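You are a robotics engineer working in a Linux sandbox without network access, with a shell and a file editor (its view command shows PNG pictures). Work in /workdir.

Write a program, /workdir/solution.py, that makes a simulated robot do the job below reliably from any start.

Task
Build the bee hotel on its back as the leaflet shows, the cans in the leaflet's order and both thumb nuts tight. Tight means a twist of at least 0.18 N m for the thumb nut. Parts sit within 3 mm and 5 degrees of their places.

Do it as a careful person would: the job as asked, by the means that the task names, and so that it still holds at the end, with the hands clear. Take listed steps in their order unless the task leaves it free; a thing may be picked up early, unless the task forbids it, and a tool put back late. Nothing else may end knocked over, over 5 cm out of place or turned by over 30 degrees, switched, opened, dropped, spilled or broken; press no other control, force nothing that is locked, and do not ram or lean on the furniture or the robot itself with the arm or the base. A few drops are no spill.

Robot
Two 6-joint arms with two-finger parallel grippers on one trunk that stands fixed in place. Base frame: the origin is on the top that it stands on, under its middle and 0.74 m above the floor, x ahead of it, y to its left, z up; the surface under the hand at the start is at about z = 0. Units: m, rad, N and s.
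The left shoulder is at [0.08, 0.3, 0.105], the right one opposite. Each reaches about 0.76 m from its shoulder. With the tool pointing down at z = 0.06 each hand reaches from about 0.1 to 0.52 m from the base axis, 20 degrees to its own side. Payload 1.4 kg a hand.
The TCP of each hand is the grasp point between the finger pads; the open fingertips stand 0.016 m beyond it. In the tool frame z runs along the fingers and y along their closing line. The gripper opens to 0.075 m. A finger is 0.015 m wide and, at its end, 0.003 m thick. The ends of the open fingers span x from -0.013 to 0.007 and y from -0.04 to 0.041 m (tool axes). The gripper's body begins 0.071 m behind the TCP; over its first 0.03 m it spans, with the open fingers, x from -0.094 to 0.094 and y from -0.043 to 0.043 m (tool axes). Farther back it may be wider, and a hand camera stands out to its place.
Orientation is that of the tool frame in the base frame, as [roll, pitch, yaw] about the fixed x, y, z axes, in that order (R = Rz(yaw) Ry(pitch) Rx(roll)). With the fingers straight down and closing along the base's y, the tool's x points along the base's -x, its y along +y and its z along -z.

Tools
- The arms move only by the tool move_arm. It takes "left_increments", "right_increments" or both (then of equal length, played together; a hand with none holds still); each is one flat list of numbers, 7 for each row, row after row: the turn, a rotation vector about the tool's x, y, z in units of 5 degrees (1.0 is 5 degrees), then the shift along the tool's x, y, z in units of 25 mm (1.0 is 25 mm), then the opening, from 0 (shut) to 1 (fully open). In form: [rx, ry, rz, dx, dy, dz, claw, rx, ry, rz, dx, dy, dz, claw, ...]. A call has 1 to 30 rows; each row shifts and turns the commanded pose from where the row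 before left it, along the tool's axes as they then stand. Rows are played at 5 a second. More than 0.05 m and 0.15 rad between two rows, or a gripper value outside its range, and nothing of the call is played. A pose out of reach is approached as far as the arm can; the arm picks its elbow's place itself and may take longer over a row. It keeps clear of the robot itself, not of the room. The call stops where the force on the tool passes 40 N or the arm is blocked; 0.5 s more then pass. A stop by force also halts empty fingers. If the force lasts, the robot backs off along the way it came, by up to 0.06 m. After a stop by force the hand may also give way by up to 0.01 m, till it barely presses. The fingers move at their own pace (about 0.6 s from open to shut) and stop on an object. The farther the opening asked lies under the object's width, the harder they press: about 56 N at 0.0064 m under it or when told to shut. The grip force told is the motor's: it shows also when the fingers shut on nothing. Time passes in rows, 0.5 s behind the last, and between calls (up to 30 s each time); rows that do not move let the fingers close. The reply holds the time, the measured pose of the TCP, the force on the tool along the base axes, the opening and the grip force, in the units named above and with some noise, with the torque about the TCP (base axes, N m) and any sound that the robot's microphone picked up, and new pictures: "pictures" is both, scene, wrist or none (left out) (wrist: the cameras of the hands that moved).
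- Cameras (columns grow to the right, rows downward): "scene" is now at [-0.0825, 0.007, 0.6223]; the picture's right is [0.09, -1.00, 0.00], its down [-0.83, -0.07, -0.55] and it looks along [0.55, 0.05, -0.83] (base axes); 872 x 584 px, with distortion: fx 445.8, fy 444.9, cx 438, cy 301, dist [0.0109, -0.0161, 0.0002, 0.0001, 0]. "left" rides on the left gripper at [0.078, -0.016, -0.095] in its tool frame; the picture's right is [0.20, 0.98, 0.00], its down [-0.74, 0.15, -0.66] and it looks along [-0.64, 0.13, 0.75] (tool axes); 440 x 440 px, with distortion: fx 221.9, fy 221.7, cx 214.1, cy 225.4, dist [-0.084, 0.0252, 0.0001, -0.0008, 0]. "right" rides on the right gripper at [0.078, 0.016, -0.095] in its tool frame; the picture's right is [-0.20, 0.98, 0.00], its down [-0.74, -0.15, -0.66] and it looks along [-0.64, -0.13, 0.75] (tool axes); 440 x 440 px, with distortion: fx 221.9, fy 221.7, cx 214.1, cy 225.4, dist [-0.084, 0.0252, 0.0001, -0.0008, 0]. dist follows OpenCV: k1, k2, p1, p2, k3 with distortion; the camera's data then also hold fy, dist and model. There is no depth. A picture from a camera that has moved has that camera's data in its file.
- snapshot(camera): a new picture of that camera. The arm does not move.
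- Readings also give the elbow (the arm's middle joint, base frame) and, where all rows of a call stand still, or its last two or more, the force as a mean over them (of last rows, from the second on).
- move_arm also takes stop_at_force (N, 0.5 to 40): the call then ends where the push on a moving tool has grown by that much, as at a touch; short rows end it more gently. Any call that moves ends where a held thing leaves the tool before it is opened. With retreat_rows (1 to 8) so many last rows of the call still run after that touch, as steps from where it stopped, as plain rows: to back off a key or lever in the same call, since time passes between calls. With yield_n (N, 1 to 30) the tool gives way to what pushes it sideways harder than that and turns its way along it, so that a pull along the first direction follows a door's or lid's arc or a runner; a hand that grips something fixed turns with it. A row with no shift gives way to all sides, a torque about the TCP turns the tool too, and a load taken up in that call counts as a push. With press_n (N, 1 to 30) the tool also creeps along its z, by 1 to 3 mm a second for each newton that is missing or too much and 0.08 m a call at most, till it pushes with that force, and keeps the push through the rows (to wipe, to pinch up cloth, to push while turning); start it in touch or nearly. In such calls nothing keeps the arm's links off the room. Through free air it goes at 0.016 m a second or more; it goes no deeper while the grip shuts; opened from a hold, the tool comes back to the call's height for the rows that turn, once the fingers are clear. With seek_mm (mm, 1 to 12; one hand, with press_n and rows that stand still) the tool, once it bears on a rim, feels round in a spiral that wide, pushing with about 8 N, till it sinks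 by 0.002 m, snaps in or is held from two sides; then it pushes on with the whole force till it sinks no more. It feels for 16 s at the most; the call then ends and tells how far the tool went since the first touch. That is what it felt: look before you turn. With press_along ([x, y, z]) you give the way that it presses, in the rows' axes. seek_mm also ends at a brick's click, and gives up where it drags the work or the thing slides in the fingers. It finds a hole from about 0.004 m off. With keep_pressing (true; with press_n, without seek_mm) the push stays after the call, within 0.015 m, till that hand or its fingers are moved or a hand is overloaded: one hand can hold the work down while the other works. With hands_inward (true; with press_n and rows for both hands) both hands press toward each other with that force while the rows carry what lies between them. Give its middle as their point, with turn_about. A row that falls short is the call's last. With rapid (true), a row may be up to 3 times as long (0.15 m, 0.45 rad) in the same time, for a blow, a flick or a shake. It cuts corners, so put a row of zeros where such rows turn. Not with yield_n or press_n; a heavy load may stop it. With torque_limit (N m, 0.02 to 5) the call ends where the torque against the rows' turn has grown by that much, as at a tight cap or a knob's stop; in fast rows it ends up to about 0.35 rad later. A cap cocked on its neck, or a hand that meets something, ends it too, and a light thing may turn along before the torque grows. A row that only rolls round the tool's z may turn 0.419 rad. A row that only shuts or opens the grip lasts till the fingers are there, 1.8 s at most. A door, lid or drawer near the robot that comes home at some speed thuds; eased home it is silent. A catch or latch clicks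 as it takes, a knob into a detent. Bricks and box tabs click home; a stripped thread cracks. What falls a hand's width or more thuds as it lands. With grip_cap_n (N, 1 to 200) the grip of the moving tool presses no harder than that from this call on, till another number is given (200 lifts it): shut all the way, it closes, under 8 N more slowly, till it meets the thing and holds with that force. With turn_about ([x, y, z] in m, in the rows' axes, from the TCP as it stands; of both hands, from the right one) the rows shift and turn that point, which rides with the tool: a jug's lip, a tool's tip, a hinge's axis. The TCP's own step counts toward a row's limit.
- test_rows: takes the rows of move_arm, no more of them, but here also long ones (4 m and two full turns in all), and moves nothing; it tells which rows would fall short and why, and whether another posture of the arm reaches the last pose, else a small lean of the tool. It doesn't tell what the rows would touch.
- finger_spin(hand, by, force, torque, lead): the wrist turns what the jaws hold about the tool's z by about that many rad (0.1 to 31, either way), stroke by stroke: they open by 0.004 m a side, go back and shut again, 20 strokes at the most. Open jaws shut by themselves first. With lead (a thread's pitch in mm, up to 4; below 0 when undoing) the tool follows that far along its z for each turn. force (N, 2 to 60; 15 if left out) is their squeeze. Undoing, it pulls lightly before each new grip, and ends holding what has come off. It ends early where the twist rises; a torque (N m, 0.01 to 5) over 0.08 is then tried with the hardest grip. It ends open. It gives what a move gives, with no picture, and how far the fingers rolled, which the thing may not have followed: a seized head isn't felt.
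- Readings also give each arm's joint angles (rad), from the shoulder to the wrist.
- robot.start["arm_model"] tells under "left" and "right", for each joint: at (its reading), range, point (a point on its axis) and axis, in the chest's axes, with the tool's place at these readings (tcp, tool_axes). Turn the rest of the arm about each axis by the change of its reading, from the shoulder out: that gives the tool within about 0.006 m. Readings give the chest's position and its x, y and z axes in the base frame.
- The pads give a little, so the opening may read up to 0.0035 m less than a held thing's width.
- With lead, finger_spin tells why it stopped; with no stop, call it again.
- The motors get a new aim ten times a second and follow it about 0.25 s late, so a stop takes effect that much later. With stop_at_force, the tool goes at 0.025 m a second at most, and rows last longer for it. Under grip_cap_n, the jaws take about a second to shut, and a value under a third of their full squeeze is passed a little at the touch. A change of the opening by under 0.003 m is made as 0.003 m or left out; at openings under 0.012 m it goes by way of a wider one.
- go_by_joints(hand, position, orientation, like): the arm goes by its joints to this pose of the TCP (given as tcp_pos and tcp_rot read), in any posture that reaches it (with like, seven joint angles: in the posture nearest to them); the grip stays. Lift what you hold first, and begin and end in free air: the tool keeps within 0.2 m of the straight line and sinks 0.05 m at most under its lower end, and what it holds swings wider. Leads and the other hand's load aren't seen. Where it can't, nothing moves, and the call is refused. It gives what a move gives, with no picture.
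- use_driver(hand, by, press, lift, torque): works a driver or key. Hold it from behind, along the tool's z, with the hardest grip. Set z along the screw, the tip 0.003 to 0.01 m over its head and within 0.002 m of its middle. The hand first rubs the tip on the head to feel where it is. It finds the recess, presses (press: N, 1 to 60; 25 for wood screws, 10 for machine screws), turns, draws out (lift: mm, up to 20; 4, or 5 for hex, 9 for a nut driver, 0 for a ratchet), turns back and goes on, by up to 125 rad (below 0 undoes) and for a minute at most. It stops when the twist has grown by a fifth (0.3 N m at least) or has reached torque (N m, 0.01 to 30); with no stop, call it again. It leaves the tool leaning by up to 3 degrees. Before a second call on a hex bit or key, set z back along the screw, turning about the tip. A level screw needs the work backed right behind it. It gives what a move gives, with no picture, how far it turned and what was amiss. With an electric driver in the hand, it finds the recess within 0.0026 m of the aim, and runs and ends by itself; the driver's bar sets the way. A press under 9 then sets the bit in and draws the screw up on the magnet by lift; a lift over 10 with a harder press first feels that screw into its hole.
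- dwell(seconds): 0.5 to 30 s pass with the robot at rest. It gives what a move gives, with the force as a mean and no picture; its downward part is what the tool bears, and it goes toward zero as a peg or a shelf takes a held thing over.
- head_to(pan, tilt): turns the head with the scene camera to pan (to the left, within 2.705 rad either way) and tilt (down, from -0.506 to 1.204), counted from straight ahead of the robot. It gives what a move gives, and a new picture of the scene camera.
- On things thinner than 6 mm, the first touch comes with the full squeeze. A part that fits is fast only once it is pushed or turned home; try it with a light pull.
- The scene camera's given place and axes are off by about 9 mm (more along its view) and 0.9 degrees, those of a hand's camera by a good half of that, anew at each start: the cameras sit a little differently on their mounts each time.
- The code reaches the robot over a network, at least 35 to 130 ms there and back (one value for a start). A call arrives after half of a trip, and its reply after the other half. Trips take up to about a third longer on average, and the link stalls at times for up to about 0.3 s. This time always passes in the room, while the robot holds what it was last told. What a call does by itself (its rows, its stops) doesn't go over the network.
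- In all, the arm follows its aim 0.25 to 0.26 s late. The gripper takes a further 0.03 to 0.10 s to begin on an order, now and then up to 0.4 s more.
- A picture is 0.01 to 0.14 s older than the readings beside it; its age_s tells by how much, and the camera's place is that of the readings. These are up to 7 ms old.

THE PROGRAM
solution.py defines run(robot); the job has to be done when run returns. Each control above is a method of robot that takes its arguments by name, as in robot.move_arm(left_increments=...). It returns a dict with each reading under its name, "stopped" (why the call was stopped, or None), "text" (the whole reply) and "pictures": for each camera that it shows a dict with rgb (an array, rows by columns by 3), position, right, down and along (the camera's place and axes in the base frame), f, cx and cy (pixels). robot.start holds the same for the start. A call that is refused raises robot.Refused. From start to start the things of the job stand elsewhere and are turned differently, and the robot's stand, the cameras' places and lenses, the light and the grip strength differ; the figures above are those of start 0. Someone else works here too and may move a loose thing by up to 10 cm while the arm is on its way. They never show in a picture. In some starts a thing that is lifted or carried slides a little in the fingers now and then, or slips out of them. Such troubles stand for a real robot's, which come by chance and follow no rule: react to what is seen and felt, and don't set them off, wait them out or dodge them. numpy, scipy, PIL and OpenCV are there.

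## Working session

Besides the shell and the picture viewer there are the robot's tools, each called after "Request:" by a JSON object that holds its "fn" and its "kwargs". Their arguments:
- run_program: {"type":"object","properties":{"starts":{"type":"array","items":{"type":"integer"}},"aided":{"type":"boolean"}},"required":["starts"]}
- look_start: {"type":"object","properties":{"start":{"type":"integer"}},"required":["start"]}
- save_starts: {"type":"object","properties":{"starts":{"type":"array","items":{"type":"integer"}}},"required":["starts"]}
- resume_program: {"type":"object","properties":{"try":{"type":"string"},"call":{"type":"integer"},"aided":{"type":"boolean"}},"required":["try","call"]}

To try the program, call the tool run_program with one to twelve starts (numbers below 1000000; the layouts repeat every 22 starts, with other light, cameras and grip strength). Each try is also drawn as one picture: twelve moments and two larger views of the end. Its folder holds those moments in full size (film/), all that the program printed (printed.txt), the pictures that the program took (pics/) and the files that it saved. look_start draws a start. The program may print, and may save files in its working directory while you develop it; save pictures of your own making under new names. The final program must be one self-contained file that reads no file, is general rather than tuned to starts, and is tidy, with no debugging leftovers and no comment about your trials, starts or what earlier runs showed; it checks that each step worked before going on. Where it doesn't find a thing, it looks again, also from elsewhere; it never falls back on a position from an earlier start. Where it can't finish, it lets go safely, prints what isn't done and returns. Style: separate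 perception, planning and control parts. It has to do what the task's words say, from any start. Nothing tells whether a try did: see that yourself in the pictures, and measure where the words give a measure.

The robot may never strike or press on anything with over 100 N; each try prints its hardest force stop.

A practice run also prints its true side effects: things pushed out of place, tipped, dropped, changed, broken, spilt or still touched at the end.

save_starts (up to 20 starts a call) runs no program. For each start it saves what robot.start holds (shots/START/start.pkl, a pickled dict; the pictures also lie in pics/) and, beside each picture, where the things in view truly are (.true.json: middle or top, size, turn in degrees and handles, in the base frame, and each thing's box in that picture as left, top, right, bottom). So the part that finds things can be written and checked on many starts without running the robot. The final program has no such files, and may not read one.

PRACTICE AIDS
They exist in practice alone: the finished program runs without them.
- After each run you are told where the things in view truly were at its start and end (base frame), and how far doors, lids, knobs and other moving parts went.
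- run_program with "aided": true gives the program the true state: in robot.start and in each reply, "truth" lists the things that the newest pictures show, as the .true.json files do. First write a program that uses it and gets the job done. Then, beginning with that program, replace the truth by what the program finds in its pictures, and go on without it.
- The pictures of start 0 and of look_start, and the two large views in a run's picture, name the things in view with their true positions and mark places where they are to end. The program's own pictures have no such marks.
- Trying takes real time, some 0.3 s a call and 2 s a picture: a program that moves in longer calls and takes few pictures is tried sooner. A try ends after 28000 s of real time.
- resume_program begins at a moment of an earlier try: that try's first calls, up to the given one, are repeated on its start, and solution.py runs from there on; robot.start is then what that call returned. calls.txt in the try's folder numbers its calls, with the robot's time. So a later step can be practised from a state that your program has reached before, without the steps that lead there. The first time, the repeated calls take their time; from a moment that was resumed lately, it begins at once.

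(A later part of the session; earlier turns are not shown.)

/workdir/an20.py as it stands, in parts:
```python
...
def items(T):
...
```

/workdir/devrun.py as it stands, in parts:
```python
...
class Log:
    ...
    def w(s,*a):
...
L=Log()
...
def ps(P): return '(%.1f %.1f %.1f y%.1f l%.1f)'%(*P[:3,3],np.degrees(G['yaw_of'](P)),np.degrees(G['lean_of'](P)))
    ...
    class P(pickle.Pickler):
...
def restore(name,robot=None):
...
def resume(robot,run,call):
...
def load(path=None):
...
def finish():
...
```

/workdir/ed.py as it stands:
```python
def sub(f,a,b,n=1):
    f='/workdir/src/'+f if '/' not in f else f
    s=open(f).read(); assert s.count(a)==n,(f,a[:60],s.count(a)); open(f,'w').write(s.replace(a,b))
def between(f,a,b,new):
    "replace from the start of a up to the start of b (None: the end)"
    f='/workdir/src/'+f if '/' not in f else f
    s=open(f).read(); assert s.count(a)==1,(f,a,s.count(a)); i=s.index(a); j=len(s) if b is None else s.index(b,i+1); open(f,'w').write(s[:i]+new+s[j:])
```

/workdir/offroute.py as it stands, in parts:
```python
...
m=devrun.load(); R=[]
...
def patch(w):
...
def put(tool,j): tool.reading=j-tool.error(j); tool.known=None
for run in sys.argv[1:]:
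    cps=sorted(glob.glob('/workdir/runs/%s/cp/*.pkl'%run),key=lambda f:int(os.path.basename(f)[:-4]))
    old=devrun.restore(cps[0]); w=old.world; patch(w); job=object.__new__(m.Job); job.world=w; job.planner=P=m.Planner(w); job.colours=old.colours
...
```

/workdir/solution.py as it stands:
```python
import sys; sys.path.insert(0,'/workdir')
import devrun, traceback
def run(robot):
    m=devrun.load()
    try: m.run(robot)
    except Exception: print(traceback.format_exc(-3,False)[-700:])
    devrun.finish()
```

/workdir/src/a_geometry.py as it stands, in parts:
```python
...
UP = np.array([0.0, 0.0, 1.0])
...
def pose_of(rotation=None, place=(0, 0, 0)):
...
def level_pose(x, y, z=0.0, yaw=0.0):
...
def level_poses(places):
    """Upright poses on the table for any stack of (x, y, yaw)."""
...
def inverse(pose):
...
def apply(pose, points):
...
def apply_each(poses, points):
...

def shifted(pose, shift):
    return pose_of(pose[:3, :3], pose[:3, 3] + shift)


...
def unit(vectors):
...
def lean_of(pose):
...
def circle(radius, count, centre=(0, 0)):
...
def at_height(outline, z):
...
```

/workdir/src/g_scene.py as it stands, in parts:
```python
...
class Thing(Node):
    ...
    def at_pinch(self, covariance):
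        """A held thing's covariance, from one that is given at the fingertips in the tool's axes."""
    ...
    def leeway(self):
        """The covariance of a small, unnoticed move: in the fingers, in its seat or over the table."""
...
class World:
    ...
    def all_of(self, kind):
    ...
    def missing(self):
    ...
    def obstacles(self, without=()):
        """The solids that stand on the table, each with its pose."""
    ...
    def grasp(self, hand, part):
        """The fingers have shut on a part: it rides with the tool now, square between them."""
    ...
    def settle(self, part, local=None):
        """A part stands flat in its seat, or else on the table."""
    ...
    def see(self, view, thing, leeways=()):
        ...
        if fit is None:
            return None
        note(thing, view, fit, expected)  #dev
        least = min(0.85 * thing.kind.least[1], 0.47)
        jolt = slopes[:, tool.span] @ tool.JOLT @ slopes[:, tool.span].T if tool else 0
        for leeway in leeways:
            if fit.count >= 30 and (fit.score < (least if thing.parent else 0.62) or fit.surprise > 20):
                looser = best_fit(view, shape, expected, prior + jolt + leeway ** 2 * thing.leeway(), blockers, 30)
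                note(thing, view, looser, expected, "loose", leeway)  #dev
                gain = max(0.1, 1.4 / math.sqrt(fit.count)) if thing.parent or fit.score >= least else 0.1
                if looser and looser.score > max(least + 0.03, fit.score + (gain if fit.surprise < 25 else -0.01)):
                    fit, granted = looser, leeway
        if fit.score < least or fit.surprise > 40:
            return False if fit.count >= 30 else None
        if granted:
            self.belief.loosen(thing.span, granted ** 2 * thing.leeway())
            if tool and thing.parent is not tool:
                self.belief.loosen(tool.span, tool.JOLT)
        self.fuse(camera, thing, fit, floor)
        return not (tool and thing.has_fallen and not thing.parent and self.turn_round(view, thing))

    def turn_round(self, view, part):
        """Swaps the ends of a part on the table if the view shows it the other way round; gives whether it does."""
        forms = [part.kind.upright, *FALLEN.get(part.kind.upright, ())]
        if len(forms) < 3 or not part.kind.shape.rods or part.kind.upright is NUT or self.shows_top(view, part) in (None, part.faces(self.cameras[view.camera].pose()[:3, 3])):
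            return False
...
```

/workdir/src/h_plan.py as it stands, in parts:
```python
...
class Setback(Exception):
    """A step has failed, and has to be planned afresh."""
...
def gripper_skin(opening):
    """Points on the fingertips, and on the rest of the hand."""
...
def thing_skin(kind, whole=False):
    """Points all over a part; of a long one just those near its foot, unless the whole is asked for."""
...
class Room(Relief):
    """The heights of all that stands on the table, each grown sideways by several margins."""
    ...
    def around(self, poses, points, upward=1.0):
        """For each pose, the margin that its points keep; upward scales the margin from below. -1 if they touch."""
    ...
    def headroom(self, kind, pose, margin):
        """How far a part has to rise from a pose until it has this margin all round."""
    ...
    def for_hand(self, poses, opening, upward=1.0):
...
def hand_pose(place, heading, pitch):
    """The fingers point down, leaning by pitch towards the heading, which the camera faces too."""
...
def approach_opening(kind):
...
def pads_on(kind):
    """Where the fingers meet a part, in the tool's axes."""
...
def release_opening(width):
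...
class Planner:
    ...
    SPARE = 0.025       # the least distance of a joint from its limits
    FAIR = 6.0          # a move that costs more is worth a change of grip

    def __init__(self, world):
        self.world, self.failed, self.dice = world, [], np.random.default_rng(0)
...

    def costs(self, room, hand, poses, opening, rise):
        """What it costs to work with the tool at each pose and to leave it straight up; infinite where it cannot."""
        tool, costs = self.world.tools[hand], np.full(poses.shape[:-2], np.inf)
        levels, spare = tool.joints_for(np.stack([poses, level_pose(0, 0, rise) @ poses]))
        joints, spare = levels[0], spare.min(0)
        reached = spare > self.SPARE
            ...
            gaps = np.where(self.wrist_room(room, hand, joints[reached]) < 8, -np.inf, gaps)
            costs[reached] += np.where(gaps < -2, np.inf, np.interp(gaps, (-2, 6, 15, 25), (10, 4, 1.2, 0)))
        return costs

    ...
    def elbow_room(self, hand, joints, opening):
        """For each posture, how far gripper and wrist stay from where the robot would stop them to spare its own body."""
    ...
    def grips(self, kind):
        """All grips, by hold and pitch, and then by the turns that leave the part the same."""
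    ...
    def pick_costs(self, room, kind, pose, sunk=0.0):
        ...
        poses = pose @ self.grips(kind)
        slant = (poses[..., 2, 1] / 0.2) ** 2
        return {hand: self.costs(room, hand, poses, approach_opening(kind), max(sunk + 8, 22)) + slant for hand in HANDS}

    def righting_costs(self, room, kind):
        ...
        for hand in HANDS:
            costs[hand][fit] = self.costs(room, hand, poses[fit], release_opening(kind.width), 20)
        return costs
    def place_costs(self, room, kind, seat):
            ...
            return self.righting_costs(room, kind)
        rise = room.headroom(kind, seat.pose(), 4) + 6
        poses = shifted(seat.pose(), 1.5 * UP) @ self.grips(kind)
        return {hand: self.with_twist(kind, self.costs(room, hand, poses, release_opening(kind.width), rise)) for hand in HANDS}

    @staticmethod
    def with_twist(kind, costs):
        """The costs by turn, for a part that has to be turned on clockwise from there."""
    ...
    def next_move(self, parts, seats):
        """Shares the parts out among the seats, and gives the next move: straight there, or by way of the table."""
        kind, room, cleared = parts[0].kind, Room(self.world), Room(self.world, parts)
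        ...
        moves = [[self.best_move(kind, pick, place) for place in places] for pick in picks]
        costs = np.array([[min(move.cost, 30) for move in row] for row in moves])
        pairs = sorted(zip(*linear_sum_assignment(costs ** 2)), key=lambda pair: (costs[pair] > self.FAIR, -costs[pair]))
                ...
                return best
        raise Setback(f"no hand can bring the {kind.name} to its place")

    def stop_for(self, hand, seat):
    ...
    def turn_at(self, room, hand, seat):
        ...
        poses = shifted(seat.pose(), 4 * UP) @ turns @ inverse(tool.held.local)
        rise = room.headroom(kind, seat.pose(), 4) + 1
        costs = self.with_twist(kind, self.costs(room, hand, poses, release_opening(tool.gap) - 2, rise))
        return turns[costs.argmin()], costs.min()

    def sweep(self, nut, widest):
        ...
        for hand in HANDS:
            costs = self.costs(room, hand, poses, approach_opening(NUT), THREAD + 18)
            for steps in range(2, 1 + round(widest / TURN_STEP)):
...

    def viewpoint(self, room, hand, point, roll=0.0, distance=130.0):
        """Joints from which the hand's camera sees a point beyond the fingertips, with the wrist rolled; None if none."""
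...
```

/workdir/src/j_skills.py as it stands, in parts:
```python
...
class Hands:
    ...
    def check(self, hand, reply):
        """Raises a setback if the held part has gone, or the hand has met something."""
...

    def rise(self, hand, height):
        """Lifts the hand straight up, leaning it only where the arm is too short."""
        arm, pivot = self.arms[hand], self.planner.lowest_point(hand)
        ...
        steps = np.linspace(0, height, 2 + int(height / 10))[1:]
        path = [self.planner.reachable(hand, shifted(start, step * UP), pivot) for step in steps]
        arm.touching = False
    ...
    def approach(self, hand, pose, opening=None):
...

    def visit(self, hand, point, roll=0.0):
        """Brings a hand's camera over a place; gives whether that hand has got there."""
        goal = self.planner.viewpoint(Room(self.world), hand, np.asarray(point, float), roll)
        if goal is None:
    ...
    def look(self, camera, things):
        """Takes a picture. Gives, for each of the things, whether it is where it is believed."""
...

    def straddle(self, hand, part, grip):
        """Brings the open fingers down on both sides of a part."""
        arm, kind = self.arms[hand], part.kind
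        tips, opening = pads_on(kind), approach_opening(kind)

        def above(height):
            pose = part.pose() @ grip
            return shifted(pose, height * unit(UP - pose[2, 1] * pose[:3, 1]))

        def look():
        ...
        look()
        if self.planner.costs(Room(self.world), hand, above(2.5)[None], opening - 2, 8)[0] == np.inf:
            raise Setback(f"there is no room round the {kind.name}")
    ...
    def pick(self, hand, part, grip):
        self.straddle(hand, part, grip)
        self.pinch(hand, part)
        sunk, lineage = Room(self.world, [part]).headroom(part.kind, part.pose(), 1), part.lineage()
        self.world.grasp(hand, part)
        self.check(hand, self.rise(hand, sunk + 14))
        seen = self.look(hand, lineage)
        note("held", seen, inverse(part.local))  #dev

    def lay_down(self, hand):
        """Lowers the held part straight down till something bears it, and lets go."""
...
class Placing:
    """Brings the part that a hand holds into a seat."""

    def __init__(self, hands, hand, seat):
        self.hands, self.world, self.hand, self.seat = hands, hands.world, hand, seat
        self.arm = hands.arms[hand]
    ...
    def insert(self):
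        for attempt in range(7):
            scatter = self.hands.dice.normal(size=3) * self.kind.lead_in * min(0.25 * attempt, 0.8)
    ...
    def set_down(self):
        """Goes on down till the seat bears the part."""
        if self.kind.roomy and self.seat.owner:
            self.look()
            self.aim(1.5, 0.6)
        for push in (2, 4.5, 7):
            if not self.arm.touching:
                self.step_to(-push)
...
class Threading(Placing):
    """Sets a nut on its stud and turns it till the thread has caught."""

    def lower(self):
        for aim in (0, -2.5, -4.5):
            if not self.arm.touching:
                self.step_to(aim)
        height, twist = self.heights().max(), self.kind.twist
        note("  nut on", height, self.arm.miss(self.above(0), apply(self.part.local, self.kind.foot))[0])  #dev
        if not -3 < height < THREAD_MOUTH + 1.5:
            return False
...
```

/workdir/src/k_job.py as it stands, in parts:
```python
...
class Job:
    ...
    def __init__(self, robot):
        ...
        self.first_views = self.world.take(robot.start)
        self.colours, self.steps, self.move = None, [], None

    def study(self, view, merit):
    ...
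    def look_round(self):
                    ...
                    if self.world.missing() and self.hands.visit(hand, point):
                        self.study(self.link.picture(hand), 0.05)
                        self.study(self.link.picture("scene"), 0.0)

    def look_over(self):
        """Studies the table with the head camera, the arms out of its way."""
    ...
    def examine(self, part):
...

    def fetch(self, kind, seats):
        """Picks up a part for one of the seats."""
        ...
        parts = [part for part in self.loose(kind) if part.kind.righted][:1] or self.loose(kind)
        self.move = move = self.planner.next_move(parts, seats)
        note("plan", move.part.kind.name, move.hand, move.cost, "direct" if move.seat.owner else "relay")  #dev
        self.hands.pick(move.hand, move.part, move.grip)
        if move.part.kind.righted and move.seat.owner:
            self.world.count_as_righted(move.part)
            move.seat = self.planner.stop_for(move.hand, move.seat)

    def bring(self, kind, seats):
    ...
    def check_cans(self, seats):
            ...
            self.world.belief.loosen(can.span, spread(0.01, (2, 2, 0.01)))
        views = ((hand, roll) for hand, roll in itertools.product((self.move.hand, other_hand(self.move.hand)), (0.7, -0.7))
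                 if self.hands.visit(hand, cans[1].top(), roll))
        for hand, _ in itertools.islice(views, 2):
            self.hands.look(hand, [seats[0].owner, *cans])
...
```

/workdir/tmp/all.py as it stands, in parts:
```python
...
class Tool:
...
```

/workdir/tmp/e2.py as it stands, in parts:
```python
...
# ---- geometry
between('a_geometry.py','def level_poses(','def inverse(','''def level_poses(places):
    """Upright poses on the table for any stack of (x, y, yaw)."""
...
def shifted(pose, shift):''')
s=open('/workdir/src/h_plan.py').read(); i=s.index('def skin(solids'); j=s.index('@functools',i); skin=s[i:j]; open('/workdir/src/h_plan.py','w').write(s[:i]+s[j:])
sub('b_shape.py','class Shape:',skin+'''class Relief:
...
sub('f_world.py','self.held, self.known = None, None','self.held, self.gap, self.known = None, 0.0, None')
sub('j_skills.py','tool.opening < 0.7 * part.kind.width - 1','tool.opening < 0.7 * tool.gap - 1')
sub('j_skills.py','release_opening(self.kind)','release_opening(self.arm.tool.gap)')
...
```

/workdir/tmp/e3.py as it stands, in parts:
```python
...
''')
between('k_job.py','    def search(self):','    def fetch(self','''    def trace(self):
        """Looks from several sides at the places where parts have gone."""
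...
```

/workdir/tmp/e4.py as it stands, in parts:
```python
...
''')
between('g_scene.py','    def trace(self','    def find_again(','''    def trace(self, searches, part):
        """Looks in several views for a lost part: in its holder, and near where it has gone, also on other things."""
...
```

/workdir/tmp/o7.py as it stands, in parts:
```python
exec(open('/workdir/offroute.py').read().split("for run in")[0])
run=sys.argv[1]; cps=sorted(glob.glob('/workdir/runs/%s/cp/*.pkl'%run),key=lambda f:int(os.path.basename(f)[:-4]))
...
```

```bash
cd /workdir && cat > tmp/e1.py <<'E'
from ed import *
# --- shifted for stacks
sub('a_geometry.py','''def shifted(pose, shift):
    return pose_of(pose[:3, :3], pose[:3, 3] + shift)
''','''def shifted(poses, shifts):
    poses = np.array(poses)
    poses[..., :3, 3] += shifts
    return poses
''')
# --- planner
sub('h_plan.py','''    def costs(self, room, hand, poses, opening, rise):
        """What it costs to work with the tool at each pose and to leave it straight up; infinite where it cannot."""
        tool, costs = self.world.tools[hand], np.full(poses.shape[:-2], np.inf)
        levels, spare = tool.joints_for(np.stack([poses, level_pose(0, 0, rise) @ poses]))
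''','''    def way_out(self, poses, sunk):
        """The tool's shift for each mm that it rises: straight up, but along the fingers from the table beside an arm."""
        bases = np.array([tool.linkage.base[:2] for tool in self.world.tools.values()])
        beside = np.linalg.norm(poses[..., None, :2, 3] - bases, axis=-1).min(-1, keepdims=True) < (0 if sunk else 120)
        ways = np.where(beside, -poses[..., :3, 2], UP - poses[..., 2:3, 1] * poses[..., :3, 1])
        return ways / np.maximum(ways[..., 2:], 0.5)

    def costs(self, room, hand, poses, opening, lift):
        """What it costs to work with the tool at each pose and to leave it by this shift; infinite where it cannot."""
        tool, costs = self.world.tools[hand], np.full(poses.shape[:-2], np.inf)
        levels, spare = tool.joints_for(np.stack([poses, shifted(poses, lift)]))
''')
sub('h_plan.py','''np.where(gaps < -2, np.inf, np.interp(gaps, (-2, 6, 15, 25), (10, 4, 1.2, 0)))''','''np.where(gaps < -6, np.inf, np.interp(gaps, (-6, -2, 6, 15, 25), (22, 10, 4, 1.2, 0)))''')
sub('h_plan.py','''        slant = (poses[..., 2, 1] / 0.2) ** 2
        return {hand: self.costs(room, hand, poses, approach_opening(kind), max(sunk + 8, 22)) + slant for hand in HANDS}
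''','''        slant, lift = (poses[..., 2, 1] / 0.2) ** 2, max(sunk + 8, 22) * self.way_out(poses, sunk)
        return {hand: self.costs(room, hand, poses, approach_opening(kind), lift) + slant for hand in HANDS}
''')
sub('h_plan.py','release_opening(kind.width), 20)','release_opening(kind.width), 20 * UP)')
sub('h_plan.py','''        rise = room.headroom(kind, seat.pose(), 4) + 6
        poses = shifted(seat.pose(), 1.5 * UP) @ self.grips(kind)
        return {hand: self.with_twist(kind, self.costs(room, hand, poses, release_opening(kind.width), rise)) for hand in HANDS}
''','''        lift, opening = (room.headroom(kind, seat.pose(), 4) + 6) * UP, release_opening(kind.width)
        poses = shifted(seat.pose(), 1.5 * UP) @ self.grips(kind)
        return {hand: self.with_twist(kind, self.costs(room, hand, poses, opening, lift)) for hand in HANDS}
''')
sub('h_plan.py','''        rise = room.headroom(kind, seat.pose(), 4) + 1
        costs = self.with_twist(kind, self.costs(room, hand, poses, release_opening(tool.gap) - 2, rise))
''','''        lift = (room.headroom(kind, seat.pose(), 4) + 1) * UP
        costs = self.with_twist(kind, self.costs(room, hand, poses, release_opening(tool.gap) - 2, lift))
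''')
sub('h_plan.py','approach_opening(NUT), THREAD + 18)','approach_opening(NUT), (THREAD + 18) * UP)')
sub('h_plan.py','''        """Shares the parts out among the seats, and gives the next move: straight there, or by way of the table."""''',
'''        """Shares the parts out among the seats, and gives the next move: straight there, by way of the table, or None."""''')
sub('h_plan.py','''        raise Setback(f"no hand can bring the {kind.name} to its place")
''','''        return None

    def rake_for(self, part):
        """How the shut fingers can draw a part out into the open: a hand, its pose and its stroke; None if they cannot."""
        room, relief = Room(self.world, [part]), Relief(self.world.obstacles())
        points, ways = apply(part.pose(), thing_skin(part.kind, True)), at_height(circle(1, 16), 0)
        middle, top = points.mean(0) * (1, 1, 0), points[:, 2].max()
        gains = np.mean([room.around(level_poses(step * ways), points + UP, 0.0) for step in (6, 14, 22, 30, 45)], 0)
        options = [(way, gain, share * ((middle - points) @ way).max() + 6 * (share > 1), heading, pitch)
                   for way, gain in zip(ways, gains) if gain > max(2.0, gains.max() - 3)
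                   for share in (0.1, 0.4, 0.7, 1.01) for heading in np.arange(24) * TURN_STEP for pitch in self.PITCHES[3:12:2]]
        if not options:
            return None
        poses = np.array([hand_pose(middle - back * way, heading, pitch) for way, _, back, heading, pitch in options])
        poses = shifted(relief.rested(poses @ pose_of(None, -FINGERTIP * UP), gripper_skin(0)[0])[0], 2.5 * UP)
        strokes = np.array([(back + 25) * way for way, _, back, _, _ in options])
        hooks = np.minimum(top - apply_each(poses, FINGERTIP * UP[None])[:, 0, 2], 8)
        merits = hooks + 0.5 * np.array([gain for _, gain, *_ in options]) + self.dice.normal(size=len(options))
        costs = np.array([np.max([self.costs(room, hand, shifted(poses, share * strokes), 0, 25 * UP)
                                  for share in (0, 0.5, 1)], 0) - merits for hand in HANDS])
        hand, best = np.unravel_index(costs.argmin(), costs.shape)
        note("rake", HANDS[hand], poses[best], tuple(strokes[best]), hooks[best], costs.min(), len(options))  #dev
        return (HANDS[hand], poses[best], strokes[best], hooks[best] > 3) if costs.min() < np.inf else None
''')
# --- skills
sub('j_skills.py','''    def rise(self, hand, height):
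        """Lifts the hand straight up, leaning it only where the arm is too short."""''','''    def rise(self, hand, height, way=UP):
        """Lifts the hand along a straight line, leaning it only where the arm is too short."""''')
sub('j_skills.py','shifted(start, step * UP), pivot)','shifted(start, step * way), pivot)')
sub('j_skills.py','''    def straddle(self, hand, part, grip):
        """Brings the open fingers down on both sides of a part."""
        arm, kind = self.arms[hand], part.kind
        tips, opening = pads_on(kind), approach_opening(kind)

        def above(height):
            pose = part.pose() @ grip
            return shifted(pose, height * unit(UP - pose[2, 1] * pose[:3, 1]))
''','''    def straddle(self, hand, part, grip, way=UP):
        """Brings the open fingers down on both sides of a part."""
        arm, kind = self.arms[hand], part.kind
        tips, opening = pads_on(kind), approach_opening(kind)

        def above(height):
            return shifted(part.pose() @ grip, height * way)
''')
sub('j_skills.py','above(2.5)[None], opening - 2, 8)','above(2.5)[None], opening - 2, 8 * way)')
sub('j_skills.py','''        self.straddle(hand, part, grip)
        self.pinch(hand, part)
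        sunk, lineage = Room(self.world, [part]).headroom(part.kind, part.pose(), 1), part.lineage()
        self.world.grasp(hand, part)
        self.check(hand, self.rise(hand, sunk + 14))
''','''        sunk, lineage = Room(self.world, [part]).headroom(part.kind, part.pose(), 1), part.lineage()
        way = self.planner.way_out(part.pose() @ grip, sunk)
        self.straddle(hand, part, grip, way)
        self.pinch(hand, part)
        self.world.grasp(hand, part)
        self.check(hand, self.rise(hand, sunk + 14, way))
''')
sub('j_skills.py','''    def lay_down(self, hand):''','''    def rake(self, part, hand, pose, stroke, behind):
        """Draws a part along with the shut fingers: from behind it, or else by bearing on it."""
        arm, grip, tip = self.arms[hand], inverse(part.pose()) @ pose, FINGERTIP * UP[None]
        self.approach(hand, shifted(pose, 30 * UP), 0)
        self.look(hand, [part])
        pose = part.pose() @ grip
        arm.settle(shifted(pose, 12 * UP), tip, 1.0)
        for push in (-4, 0) if behind else (-4, 0, 3, 5, 7):
            if not arm.touching:
                self.check(hand, arm.nudge(shifted(pose, -push * UP), free=False))
        self.check(hand, arm.line(shifted(arm.tool.pose(), stroke - arm.touching * UP), 4.0))
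        self.check(hand, self.rise(hand, 40))

    def lay_down(self, hand):''')
sub('j_skills.py','''    """Brings the part that a hand holds into a seat."""
''','''    """Brings the part that a hand holds into a seat."""

    ATTEMPTS = 7
''')
sub('j_skills.py','for attempt in range(7):','for attempt in range(self.ATTEMPTS):')
sub('j_skills.py','''    """Sets a nut on its stud and turns it till the thread has caught."""
''','''    """Sets a nut on its stud and turns it till the thread has caught."""

    ATTEMPTS = 3

    def back_out(self):
        """A nut that has met the stud off its middle may have tilted between the fingers."""
        super().back_out()
        self.world.belief.loosen(self.part.span, self.part.at_pinch(spread((0.1, 6, 0.1), 0.1)))
''')
sub('j_skills.py','''        """Goes on down till the seat bears the part."""
        if self.kind.roomy and self.seat.owner:
            self.look()
            self.aim(1.5, 0.6)
        for push in (2, 4.5, 7):
''','''        """Goes on down till the seat bears the part; without a push if that could slide it off its place."""
        if self.kind.roomy and self.seat.owner:
            self.look()
            self.aim(2.0, 0.8, 2)
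            self.aim(0.6, 0.6)
        for push in () if self.kind.roomy and self.seat.owner else (2, 4.5, 7):
''')
# --- scene: a fitted part moves with what carries it
sub('g_scene.py','''        jolt = slopes[:, tool.span] @ tool.JOLT @ slopes[:, tool.span].T if tool else 0
''','''        mover = thing.lineage()[0] if thing.fitted and not thing.kind.roomy else thing
        jolt = slopes[:, tool.span] @ tool.JOLT @ slopes[:, tool.span].T if tool else 0
        slide = slopes[:, mover.span] @ mover.leeway() @ slopes[:, mover.span].T
''')
sub('g_scene.py','prior + jolt + leeway ** 2 * thing.leeway(), blockers, 30)','prior + jolt + leeway ** 2 * slide, blockers, 30)')
sub('g_scene.py','self.belief.loosen(thing.span, granted ** 2 * thing.leeway())','self.belief.loosen(mover.span, granted ** 2 * mover.leeway())')
# --- job
sub('k_job.py','''        self.colours, self.steps, self.move = None, [], None
''','''        self.colours, self.steps, self.move, self.least_merit = None, [], None, 0.05
''')
sub('k_job.py','''                        self.study(self.link.picture(hand), 0.05)
                        self.study(self.link.picture("scene"), 0.0)

    def look_over''','''                        self.study(self.link.picture(hand), self.least_merit)
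                        self.study(self.link.picture("scene"), 0.0)
        if self.world.missing():
            self.least_merit = max(self.least_merit - 0.1, -0.15)

    def look_over''')
sub('k_job.py','''        self.move = move = self.planner.next_move(parts, seats)
''','''        move = self.planner.next_move(parts, seats)
        if not move or move.cost > self.planner.DEAR:
            self.draw_out(move.part if move else parts[0])
        if not move:
            raise Setback(f"no hand can bring the {kind.name} to its place")
        self.move = move
''')
sub('k_job.py','''    def fetch(self, kind, seats):''','''    def draw_out(self, part):
        """Rakes a loose part that is hard to grip to a freer place, if it can, and finds it there."""
        if not part.parent and (plan := self.planner.rake_for(part)):
            self.hands.rake(part, *plan)
            self.examine(part)
            raise Setback(f"the {part.kind.name} had to be drawn out first")

    def fetch(self, kind, seats):''')
sub('h_plan.py','''    FAIR = 6.0          # a move that costs more is worth a change of grip
''','''    FAIR = 6.0          # a move that costs more is worth a change of grip
    DEAR = 30.0         # and one that costs more than this is a last resort
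''')
sub('h_plan.py','min(move.cost, 30)','min(move.cost, self.DEAR)')
sub('k_job.py','''        views = ((hand, roll) for hand, roll in itertools.product((self.move.hand, other_hand(self.move.hand)), (0.7, -0.7))
                 if self.hands.visit(hand, cans[1].top(), roll))
''','''        views = (view for view in self.planner.steepest_views(cans[1].top()) if self.hands.visit(view[0], cans[1].top(), view[1]))
''')
open('/workdir/src/h_plan.py','a').write('''
    def steepest_views(self, point):
        """The hands and rolls with which a camera sees a point, those from most nearly above it first."""
        room, steepness = Room(self.world), {}
        for hand, roll in itertools.product(HANDS, (0.7, -0.7)):
            if (joints := self.viewpoint(room, hand, point, roll)) is not None:
                eye = (self.world.tools[hand].pose_at(joints) @ self.world.mounts[hand])[:3, 3]
                steepness[hand, roll] = unit(eye - point)[2]
        note("views", *[(roll, value) for (_, roll), value in steepness.items()])  #dev
        return sorted(steepness, key=steepness.get, reverse=True)
''')
E
PYTHONPATH=. python3 tmp/e1.py && sed -i 's/except m.Setback: out.append(kind.name+.:FAIL.); break/except m.Setback: mv=None\n            if not mv: out.append(kind.name+":FAIL"); break/' offroute.py && cat > tmp/o9.py <<'E'
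exec(open('/workdir/offroute.py').read().split("for run in")[0])
m.note=lambda *a: print(*[devrun.ps(x) if isinstance(x,np.ndarray) and x.shape==(4,4) else np.round(x,1) if not isinstance(x,str) else x for x in a])
run=sys.argv[1]; cps=sorted(glob.glob('/workdir/runs/%s/cp/*.pkl'%run),key=lambda f:int(os.path.basename(f)[:-4]))
old=devrun.restore(cps[-1]); w=old.world; patch(w); P=m.Planner(w); part=[p for p in w.all_of(m.NUT) if not p.fitted][0]
t=time.time(); mv=P.next_move([part],[s for s in old.steps[-1][1] if not s.part]); print(mv and (mv.hand,mv.cost,bool(mv.seat.owner),180-np.degrees(m.lean_of(mv.grip))),time.time()-t)
t=time.time(); r=P.rake_for(part); print(r and (r[0],r[3]),time.time()-t, devrun.ps(part.pose()))
P.steepest_views(old.steps[4][1][0].part.top())
E
python3 tmp/o9.py 034_start21; python3 tmp/o9.py 034_start12
```

```text
('right', np.float64(21.42273672761864), False, np.float64(41.99999999999997)) 6.281581401824951
rake left (117.5 -359.3 33.2 y180.0 l156.0) [26.3  0.   0. ] -4.5 inf 2400
None 0.49709486961364746 (112.4 -359.2 -0.0 y-0.0 l0.0)
views [0.7 0.7] [-0.7  0.7] [0.7 0.7] [-0.7  0.8]
None 3.5080506801605225
rake right (365.6 -24.2 40.0 y-105.0 l145.0) [-10.  -24.1   0. ] 2.1 -5.8 960
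('right', np.False_) 0.3144686222076416 (369.4 -23.2 3.3 y-83.1 l31.5)
views [0.7 0.8] [-0.7  0.7] [0.7 0.7] [-0.7  0.7]
```

```bash
cd /workdir && cat > tmp/e2.py <<'E'
from ed import *
between('h_plan.py','    def viewpoint(',None,'''    def viewpoint(self, room, hand, point, roll=0.0, steep=False):
        """Joints from which the hand's camera sees a point, with the wrist rolled, and if asked from right above; or None."""
        tool = self.world.tools[hand]
        heading = math.atan2(*(point - tool.linkage.base)[1::-1])
        options = itertools.product((0, 12, 24, 36, -15, -30), (-60, -25, 10, -110), (130, 169, 104), (0, -0.4, 0.4))
        poses = np.array([pose_of(turn([0, 0, heading]) @ turn([0, -lean * DEG, 0]), point)
                          @ hand_pose((0, 0, 0), roll + extra, 0) @ pose_of(None, (-ahead, 0, -distance))
                          for lean, ahead, distance, extra in options])
        joints, spare = tool.joints_for(poses)
        kept = np.min([*room.for_hand(shifted(poses, -15 * UP), tool.opening), self.elbow_room(hand, joints, tool.opening)], 0)
        good = (spare > 0.04) & (kept >= 18)
        steepness = np.minimum(unit((poses @ self.world.mounts[hand])[:, :3, 3] - point)[:, 2], 0.95)
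        note("view", hand, float(np.max(good * steepness))) if steep else None  #dev
        return joints[np.argmax(good * steepness if steep else good)] if good.any() else None
''')
sub('j_skills.py','''    def visit(self, hand, point, roll=0.0):''','''    def visit(self, hand, point, roll=0.0, steep=False):''')
sub('j_skills.py','np.asarray(point, float), roll)','np.asarray(point, float), roll, steep)')
sub('k_job.py','''        views = (view for view in self.planner.steepest_views(cans[1].top()) if self.hands.visit(view[0], cans[1].top(), view[1]))
        for hand, _ in itertools.islice(views, 2):
''','''        middle = cans[1].top()
        options = itertools.product(HANDS if middle[1] > 0 else HANDS[::-1], (0.7, -0.7))
        for hand in itertools.islice((hand for hand, roll in options if self.hands.visit(hand, middle, roll, steep=True)), 2):
''')
E
PYTHONPATH=. python3 tmp/e2.py && sed -i '$d' tmp/o9.py && cat >> tmp/o9.py <<'E'
for h in m.HANDS:
    for r in (.7,-.7): P.viewpoint(m.Room(w),h,old.steps[4][1][0].part.top(),r,True)
E
python3 tmp/o9.py 034_start21; python3 tmp/o9.py 034_start16 2>&1 | tail -4; cat tmp/droptest.py; ls tmp/*.py | head -50; grep -n "" runs/034_start12/calls.txt | sed -n 655,668p | cut -c1-120; ls runs/034_start12/cp | sort -n | tail -14 | tr '\n' ' '
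```

```text
('right', np.float64(21.42273672761864), False, np.float64(41.99999999999997)) 6.6038830280303955
rake left (117.5 -359.3 33.2 y180.0 l156.0) [26.3  0.   0. ] -4.5 inf 2400
None 0.5136990547180176 (112.4 -359.2 -0.0 y-0.0 l0.0)
view left 0.9
view left 0.8
view right 0.9
view right 0.9
  File "/workdir/tmp/o9.py", line 4, in <module>
    old=devrun.restore(cps[-1]); w=old.world; patch(w); P=m.Planner(w); part=[p for p in w.all_of(m.NUT) if not p.fitted][0]
                                                                             ~~~~~~~~~~~~~~~~~~~~~~~~~~~~~~~~~~~~~~~~~~~~^^^
IndexError: list index out of range
import sys; sys.path.insert(0,'/workdir')
import devrun, traceback, numpy as np
def run(robot):
    m=devrun.load(); L=devrun.L; m.print=lambda *a:None
    try:
        job=m.Job(robot); w=job.world; job.survey(); job.lay_out_steps()
        devrun.droppy(m,{**{k.name:0.4 for k in m.FALLEN},'cane':0.06,'cork':0.15,'roof':0.9,'block':0.6},int(robot.start['left_tcp_pos'][0]*1e6+robot.start['right_tcp_pos'][2]*1e7)+1)
        for s in job.steps[-1][1]: s.tight=True
        try: job.build()
        except m.Stuck as e: L.w('SETBACK stuck',e); print('stuck',L.calls,e,job.left_to_do())
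        job.withdraw()
    except Exception: print(traceback.format_exc(-3,False)[-700:])
    devrun.finish()
tmp/all.py
tmp/dbg.py
tmp/droptest.py
tmp/e.py
tmp/e1.py
tmp/e2.py
tmp/e3.py
tmp/e4.py
tmp/ends.py
tmp/nutfit.py
tmp/o2.py
tmp/o3.py
tmp/o4.py
tmp/o5.py
tmp/o6.py
tmp/o7.py
tmp/o8.py
tmp/o9.py
tmp/off1.py
tmp/off2.py
tmp/offtr.py
tmp/shots.py
tmp/slips.py
tmp/z1.py
655:655 767.4 s snapshot
656:656 773.7 s move_arm
657:657 773.8 s snapshot
658:658 784.8 s snapshot
659:659 788.9 s snapshot
660:660 793.0 s snapshot
661:661 797.0 s snapshot
662:662 801.0 s snapshot
663:663 804.9 s snapshot
664:664 808.9 s snapshot
665:665 812.8 s snapshot
666:666 816.6 s snapshot
667:667 820.4 s snapshot
554.pkl 588.pkl 620.pkl 635.pkl 657.pkl 658.pkl 659.pkl 660.pkl 661.pkl 662.pkl 663.pkl 664.pkl 665.pkl 666.pkl 
```

```bash
cd /workdir && cat > mkres.py <<'E'
"python3 mkres.py RUN CALL [python code run before build]: writes a solution.py that resumes a checkpoint"
import sys
open('/workdir/solution.py','w').write('''import sys; sys.path.insert(0,'/workdir')
import devrun, traceback, numpy as np
def run(robot):
    m=devrun.load(); L=devrun.L
    try:
        job=devrun.resume(robot,%r,%s); w=job.world; job.__dict__.setdefault('least_merit',-0.05); job.planner.failed=[]
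        %s
        try: job.build()
        except m.Stuck as e: print('stuck',L.calls,e)
        job.withdraw(); print(job.left_to_do())
    except Exception: print(traceback.format_exc(-3,False)[-700:])
    devrun.finish()
'''%(sys.argv[1],sys.argv[2],sys.argv[3] if len(sys.argv)>3 else 'pass'))
E
python3 mkres.py 034_start12 657
```

```text
(no output)
```

Request:
{"fn": "resume_program", "kwargs": {"try": "034_start12", "call": 657}}

```text
start 12: the program ran to its end; ended at 1595 s after 330 calls; force stops 0; side effects: none; picture: runs/035_start12/film.png
truly, at the start (base frame, m): bee hotel frame middle [0.349, 0.09, 0.039], turned -90.0 degrees; divider board middle [0.423, 0.355, 0.031], turned -95.0 degrees; divider board middle [0.474, 0.35, 0.031], turned -95.0 degrees; cane block middle [0.335, 0.336, 0.031], turned -84.0 degrees; bamboo cane middle [0.258, -0.059, 0.042], turned -87.0 degrees; bamboo cane middle [0.3, -0.057, 0.042], turned -87.0 degrees; bamboo cane middle [0.261, -0.103, 0.042], turned -87.0 degrees; bamboo cane middle [0.303, -0.101, 0.042], turned -87.0 degrees; bamboo cane middle [0.263, -0.147, 0.042], turned -87.0 degrees; bamboo cane middle [0.305, -0.145, 0.042], turned -87.0 degrees; bamboo cane middle [0.265, -0.191, 0.042], turned -87.0 degrees; bamboo cane middle [0.307, -0.189, 0.042], turned -87.0 degrees; nesting can middle [0.132, 0.046, 0.036], turned -75.0 degrees; nesting can middle [0.361, 0.482, 0.036], turned -21.0 degrees; nesting can middle [0.133, 0.203, 0.036], turned 13.0 degrees; drilled log middle [0.187, -0.14, 0.027], turned 22.0 degrees
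truly, at the end (base frame, m): bee hotel frame middle [0.349, 0.089, 0.039], turned -89.0 degrees; divider board middle [0.36, 0.089, 0.033], turned 91.0 degrees; divider board middle [0.294, 0.089, 0.033], turned 91.0 degrees; cane block middle [0.326, 0.09, 0.041], turned -89.0 degrees; bamboo cane middle [0.339, 0.111, 0.068], turned -60.0 degrees; bamboo cane middle [0.339, 0.069, 0.068], turned -60.0 degrees; bamboo cane middle [0.311, 0.111, 0.068], turned -59.0 degrees; bamboo cane middle [0.311, 0.153, 0.068], turned -59.0 degrees; bamboo cane middle [0.338, 0.153, 0.068], turned -44.0 degrees; bamboo cane middle [0.313, 0.026, 0.068], turned -90.0 degrees; bamboo cane middle [0.313, 0.068, 0.068], turned -45.0 degrees; bamboo cane middle [0.341, 0.027, 0.068], turned -59.0 degrees; nesting can middle [0.261, 0.146, 0.046], turned -152.0 degrees; nesting can middle [0.261, 0.09, 0.046], turned -141.0 degrees; nesting can middle [0.261, 0.034, 0.046], turned -92.0 degrees; drilled log middle [0.395, 0.09, 0.053], turned 112.0 degrees
Trying again: the thumb nut on its side had to be drawn out first.
Trying again: the thumb nut on its side had to be drawn out first.
Trying again: the thumb nut on its side had to be drawn out first.
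Trying again: the thumb nut on its side had to be drawn out first.
Trying again: the thumb nut had to be drawn out first.
Trying again: the thumb nut had to be drawn out first.
Trying again: the thumb nut had to be drawn out first.
Trying again: the thumb nut had to be drawn out first.
Trying again: the thumb nut had to be drawn out first.
Trying again: the thumb nut had to be drawn out first.
Trying again: the thumb nut had to be drawn out first.
Trying again: the thumb nut had to be drawn out first.
stuck 987 the work does not get on
['1 x thumb nut to place', '2 x thumb nut to tighten']
calls 987 clock 1595.2 real 1220 cpu 150
```

```bash
cd /workdir && python3 lg.py 035_start12 657 1000 "trace|rake" | grep -E "trace|rake|SETB|plan" | cut -c1-170; python3 lg.py 035_start12 657 672 -v | grep -v "see " | cut -c1-170; ls runs/035_start12/ov | head -30 | tr '\n' ' '
```

```text
658 rake right (365.6 -24.1 40.0 y-105.0 l145.0) [ -0. -25.98 0. ] 1.84 -2.48 960 
682 trace 5 side 0.68/0.68 (370.0 -23.9 2.2 y-82.7 l37.0) side 0.68/0.65 (369.3 -23.6 2.4 y-83.7 l35.0) nut 0.62/0.46 (373.3 -17.6 4.7 y-18.3 l31.9) 
682 SETBACK the thumb nut on its side had to be drawn out first 
684 rake right (366.0 -23.7 38.0 y-105.0 l145.0) [-10.01 -24.16 0. ] 2.19 -4.91 960 
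708 trace 5 side 0.68/0.69 (369.9 -24.2 2.5 y-86.4 l39.3) side 0.75/0.46 (369.3 -21.4 0.3 y92.3 l0.8) nut 0.62/0.46 (374.2 -16.6 5.2 y166.8 l40.8) 
708 SETBACK the thumb nut on its side had to be drawn out first 
710 rake right (366.3 -23.8 38.0 y-105.0 l145.0) [-10.01 -24.16 0. ] 2.10 -4.83 960 
734 trace 5 side 0.69/0.69 (370.3 -24.1 2.4 y-86.8 l39.2) side 0.67/0.61 (371.6 -23.7 3.1 y-80.6 l39.8) nut 0.62/0.53 (369.7 -17.4 1.8 y90.3 l14.7) 
734 SETBACK the thumb nut on its side had to be drawn out first 
736 rake right (366.1 -23.8 38.0 y-105.0 l145.0) [ -0. -26.05 0. ] 1.90 -5.29 960 
762 trace 5 side 0.70/0.68 (370.3 -24.0 2.4 y-84.9 l40.3) nut 0.69/0.68 (368.0 -10.6 7.7 y92.1 l49.6) side 0.68/0.63 (369.6 -23.1 2.4 y-85.9 l32.7) 
762 SETBACK the thumb nut on its side had to be drawn out first 
764 rake right (366.0 -23.4 38.0 y-105.0 l145.0) [ -0. -26.07 0. ] 1.81 -6.03 960 
790 trace 5 nut 0.70/0.78 (368.7 -13.7 4.5 y121.1 l36.3) side 0.68/0.47 (368.1 -22.3 1.9 y-71.5 l30.0) side 0.67/0.45 (372.5 -21.8 -3.1 y-66.0 l32.4) 
790 SETBACK the thumb nut had to be drawn out first 
792 rake left (365.0 -21.0 36.2 y45.0 l156.0) [-10.03 -24.22 0. ] 1.60 -3.19 960 
819 trace 5 nut 0.69/0.79 (367.9 -15.1 4.7 y119.5 l28.2) nut 0.69/0.78 (367.6 -15.2 4.7 y148.5 l27.4) nut 0.69/0.69 (368.1 -14.1 5.0 y-88.6 l33.6) 
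819 SETBACK the thumb nut had to be drawn out first 
821 rake left (364.4 -21.4 36.2 y45.0 l156.0) [-10.05 -24.27 0. ] 1.02 -5.09 960 
847 trace 5 nut 0.69/0.79 (368.2 -15.1 4.2 y-71.6 l27.7) nut 0.69/0.79 (368.3 -15.1 4.3 y119.8 l27.5) nut 0.69/0.67 (367.8 -13.8 5.9 y-89.8 l36.8) 
847 SETBACK the thumb nut had to be drawn out first 
849 rake left (364.2 -21.4 35.2 y45.0 l156.0) [-10.06 -24.28 0. ] 1.42 -6.95 960 
875 trace 5 nut 0.71/0.79 (368.6 -15.4 4.0 y-72.0 l24.5) nut 0.72/0.67 (367.2 -16.9 3.8 y172.7 l18.4) head 0.74/0.48 (373.7 -17.8 5.5 y-171.2 l41.0) 
875 SETBACK the thumb nut had to be drawn out first 
877 rake left (364.7 -21.4 35.2 y45.0 l156.0) [-10.06 -24.29 0. ] 1.10 -5.38 960 
901 trace 5 nut 0.71/0.75 (368.9 -15.7 3.5 y-72.1 l23.5) nut 0.72/0.68 (367.6 -16.7 3.8 y-176.0 l18.9) nut 0.71/0.62 (368.5 -13.9 5.2 y-90.3 l35.0) 
901 SETBACK the thumb nut had to be drawn out first 
903 rake left (365.0 -21.4 35.2 y45.0 l156.0) [-10.06 -24.29 0. ] 0.44 -4.14 960 
929 trace 5 nut 0.71/0.74 (368.7 -15.8 3.7 y-72.3 l21.8) nut 0.71/0.74 (368.7 -16.0 3.5 y-131.0 l20.3) nut 0.71/0.73 (371.8 -16.9 3.2 y20.8 l21.1) 
929 SETBACK the thumb nut had to be drawn out first 
931 rake left (364.6 -21.3 35.2 y45.0 l156.0) [ -0. -26.28 0. ] 0.28 -3.71 960 
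959 trace 5 nut 0.71/0.76 (368.7 -15.8 4.0 y-72.3 l21.4) nut 0.72/0.75 (368.0 -16.6 3.9 y23.1 l17.6) nut 0.63/0.54 (382.1 -22.8 0.0 y-6.6 l41.1) 
959 SETBACK the thumb nut had to be drawn out first 
961 rake left (364.4 -21.3 35.2 y45.0 l156.0) [ -0. -26.29 0. ] 0.58 -3.65 960 
986 trace 5 nut 0.71/0.78 (368.9 -15.5 3.7 y-72.0 l22.0) nut 0.71/0.78 (369.0 -16.1 3.2 y-162.1 l19.1) nut 0.70/0.59 (368.9 -13.2 5.7 y91.9 l36.3) 
986 SETBACK the thumb nut had to be drawn out first

657 checkpoint 
658 rake right (365.6 -24.1 40.0 y-105.0 l145.0) [ -0. -25.98 0. ] 1.84 -2.48 960 
659 route right 1037.81 2 41 
661 mv r d [101.39 14.11 11.56 -53.21 -21.89 -33.08] err [ 0.51 -0.42 0.05 0.01 0.31 0.77] bias [ 0. -0.07 0.11 -0.22 -0.04 -0.01] F [-0.5, -0.8, -1.0] 
663 mv r d [ 1.07 0.08 4.19 -5.47 1.86 2.21] err [-0.09 0.18 -0.09 0.1 -0.25 -0.12] bias [-0.01 -0.05 0.09 -0.2 -0.06 -0.01] F [0.5, 0.7, 0.8] 
663 settle 0.09 0.01 
664 mv r d [-0.24 0.78 1.07 -1.67 -0.48 -0.2 ] err [ 0.11 -0.15 -0.11 -0.26 0.12 0.3 ] bias [-0.01 -0.05 0.09 -0.2 -0.06 -0.01] F [-0.2, 0.2, 0.9] 
665 mv r d [-0.02 0.17 0.45 -1.14 0.37 0.38] err [-0.07 0.12 0.17 -0.09 0.06 -0.1 ] bias [-0.01 -0.05 0.09 -0.2 -0.06 -0.01] F [0.6, -0.1, 1.5] 
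666 mv r d [-0.05 0.37 0.58 -0.75 0.06 -0.18] err [ 0.07 0.35 0.39 -0.45 0.33 -0.11] bias [-0.01 -0.05 0.09 -0.2 -0.06 -0.01] F [-0.3, -0.3, 4.6] 
667 mv r d [-3.41 -2.83 3.63 0.35 -1.62 -3.21] err [-0. 0.18 -0.36 0.48 -0.25 -0.22] bias [-0.01 -0.05 0.09 -0.2 -0.06 -0.01] F [0.7, 0.4, 0.1] 
668 mv r d [-0.06 -2.76 -6.28 9.09 -0.02 -0.05] err [-0.09 0.05 0.21 0.25 0.08 0.02] bias [-0.01 -0.05 0.09 -0.2 -0.06 -0.01] F [0.5, -0.5, -0.7] 
668 route right 741.47 1 1 
669 mv r d [-98.46 -9.62 -15.41 54.04 21.86 34.68] err [-0.17 0.2 -0.13 1.02 -0.21 -0.03] bias [-0.01 -0.05 0.09 -0.2 -0.06 -0.01] F [0.0, -0.6, -0.6] 
669 route left 826.01 1 1 
671 mv l d [110.26 20.49 -28.67 -3.69 -1.12 -52.64] err [-0.04 -0.1 0.3 -0.1 -0.15 -0.33] bias [ 0.01 -0.05 0.04 -0. 0.08 0.05] F [-2.1, 1.8, -1.6] 
672 route left 187.54 1 1
658_scene.jpg 662_right.jpg 672_left.jpg 674_left.jpg 678_right.jpg 680_right.jpg 682_t0left.jpg 682_t1left.jpg 682_t2right.jpg 682_t3right.jpg 682_t4scene.jpg 684_scene.jpg 688_right.jpg 698_left.jpg 700_left.jpg 704_right.jpg 706_right.jpg 708_t0left.jpg 708_t1left.jpg 708_t2right.jpg 708_t3right.jpg 708_t4scene.jpg 710_scene.jpg 714_right.jpg 724_left.jpg 726_left.jpg 730_right.jpg 732_right.jpg 734_t0left.jpg 734_t1left.jpg 
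```

```bash
cd /workdir && ls runs/035_start12/ov | grep -E "^(9[6-8])" | tr '\n' ' '; python3 mont.py tmp/a.png 2 0.75 runs/035_start12/ov/{662_right,986_t0left,986_t2right,986_t3right}.jpg
```

```text
961_scene.jpg 965_left.jpg 975_left.jpg 977_left.jpg 982_right.jpg 984_right.jpg 986_t0left.jpg 986_t1left.jpg 986_t2right.jpg 986_t3right.jpg 986_t4scene.jpg 
```

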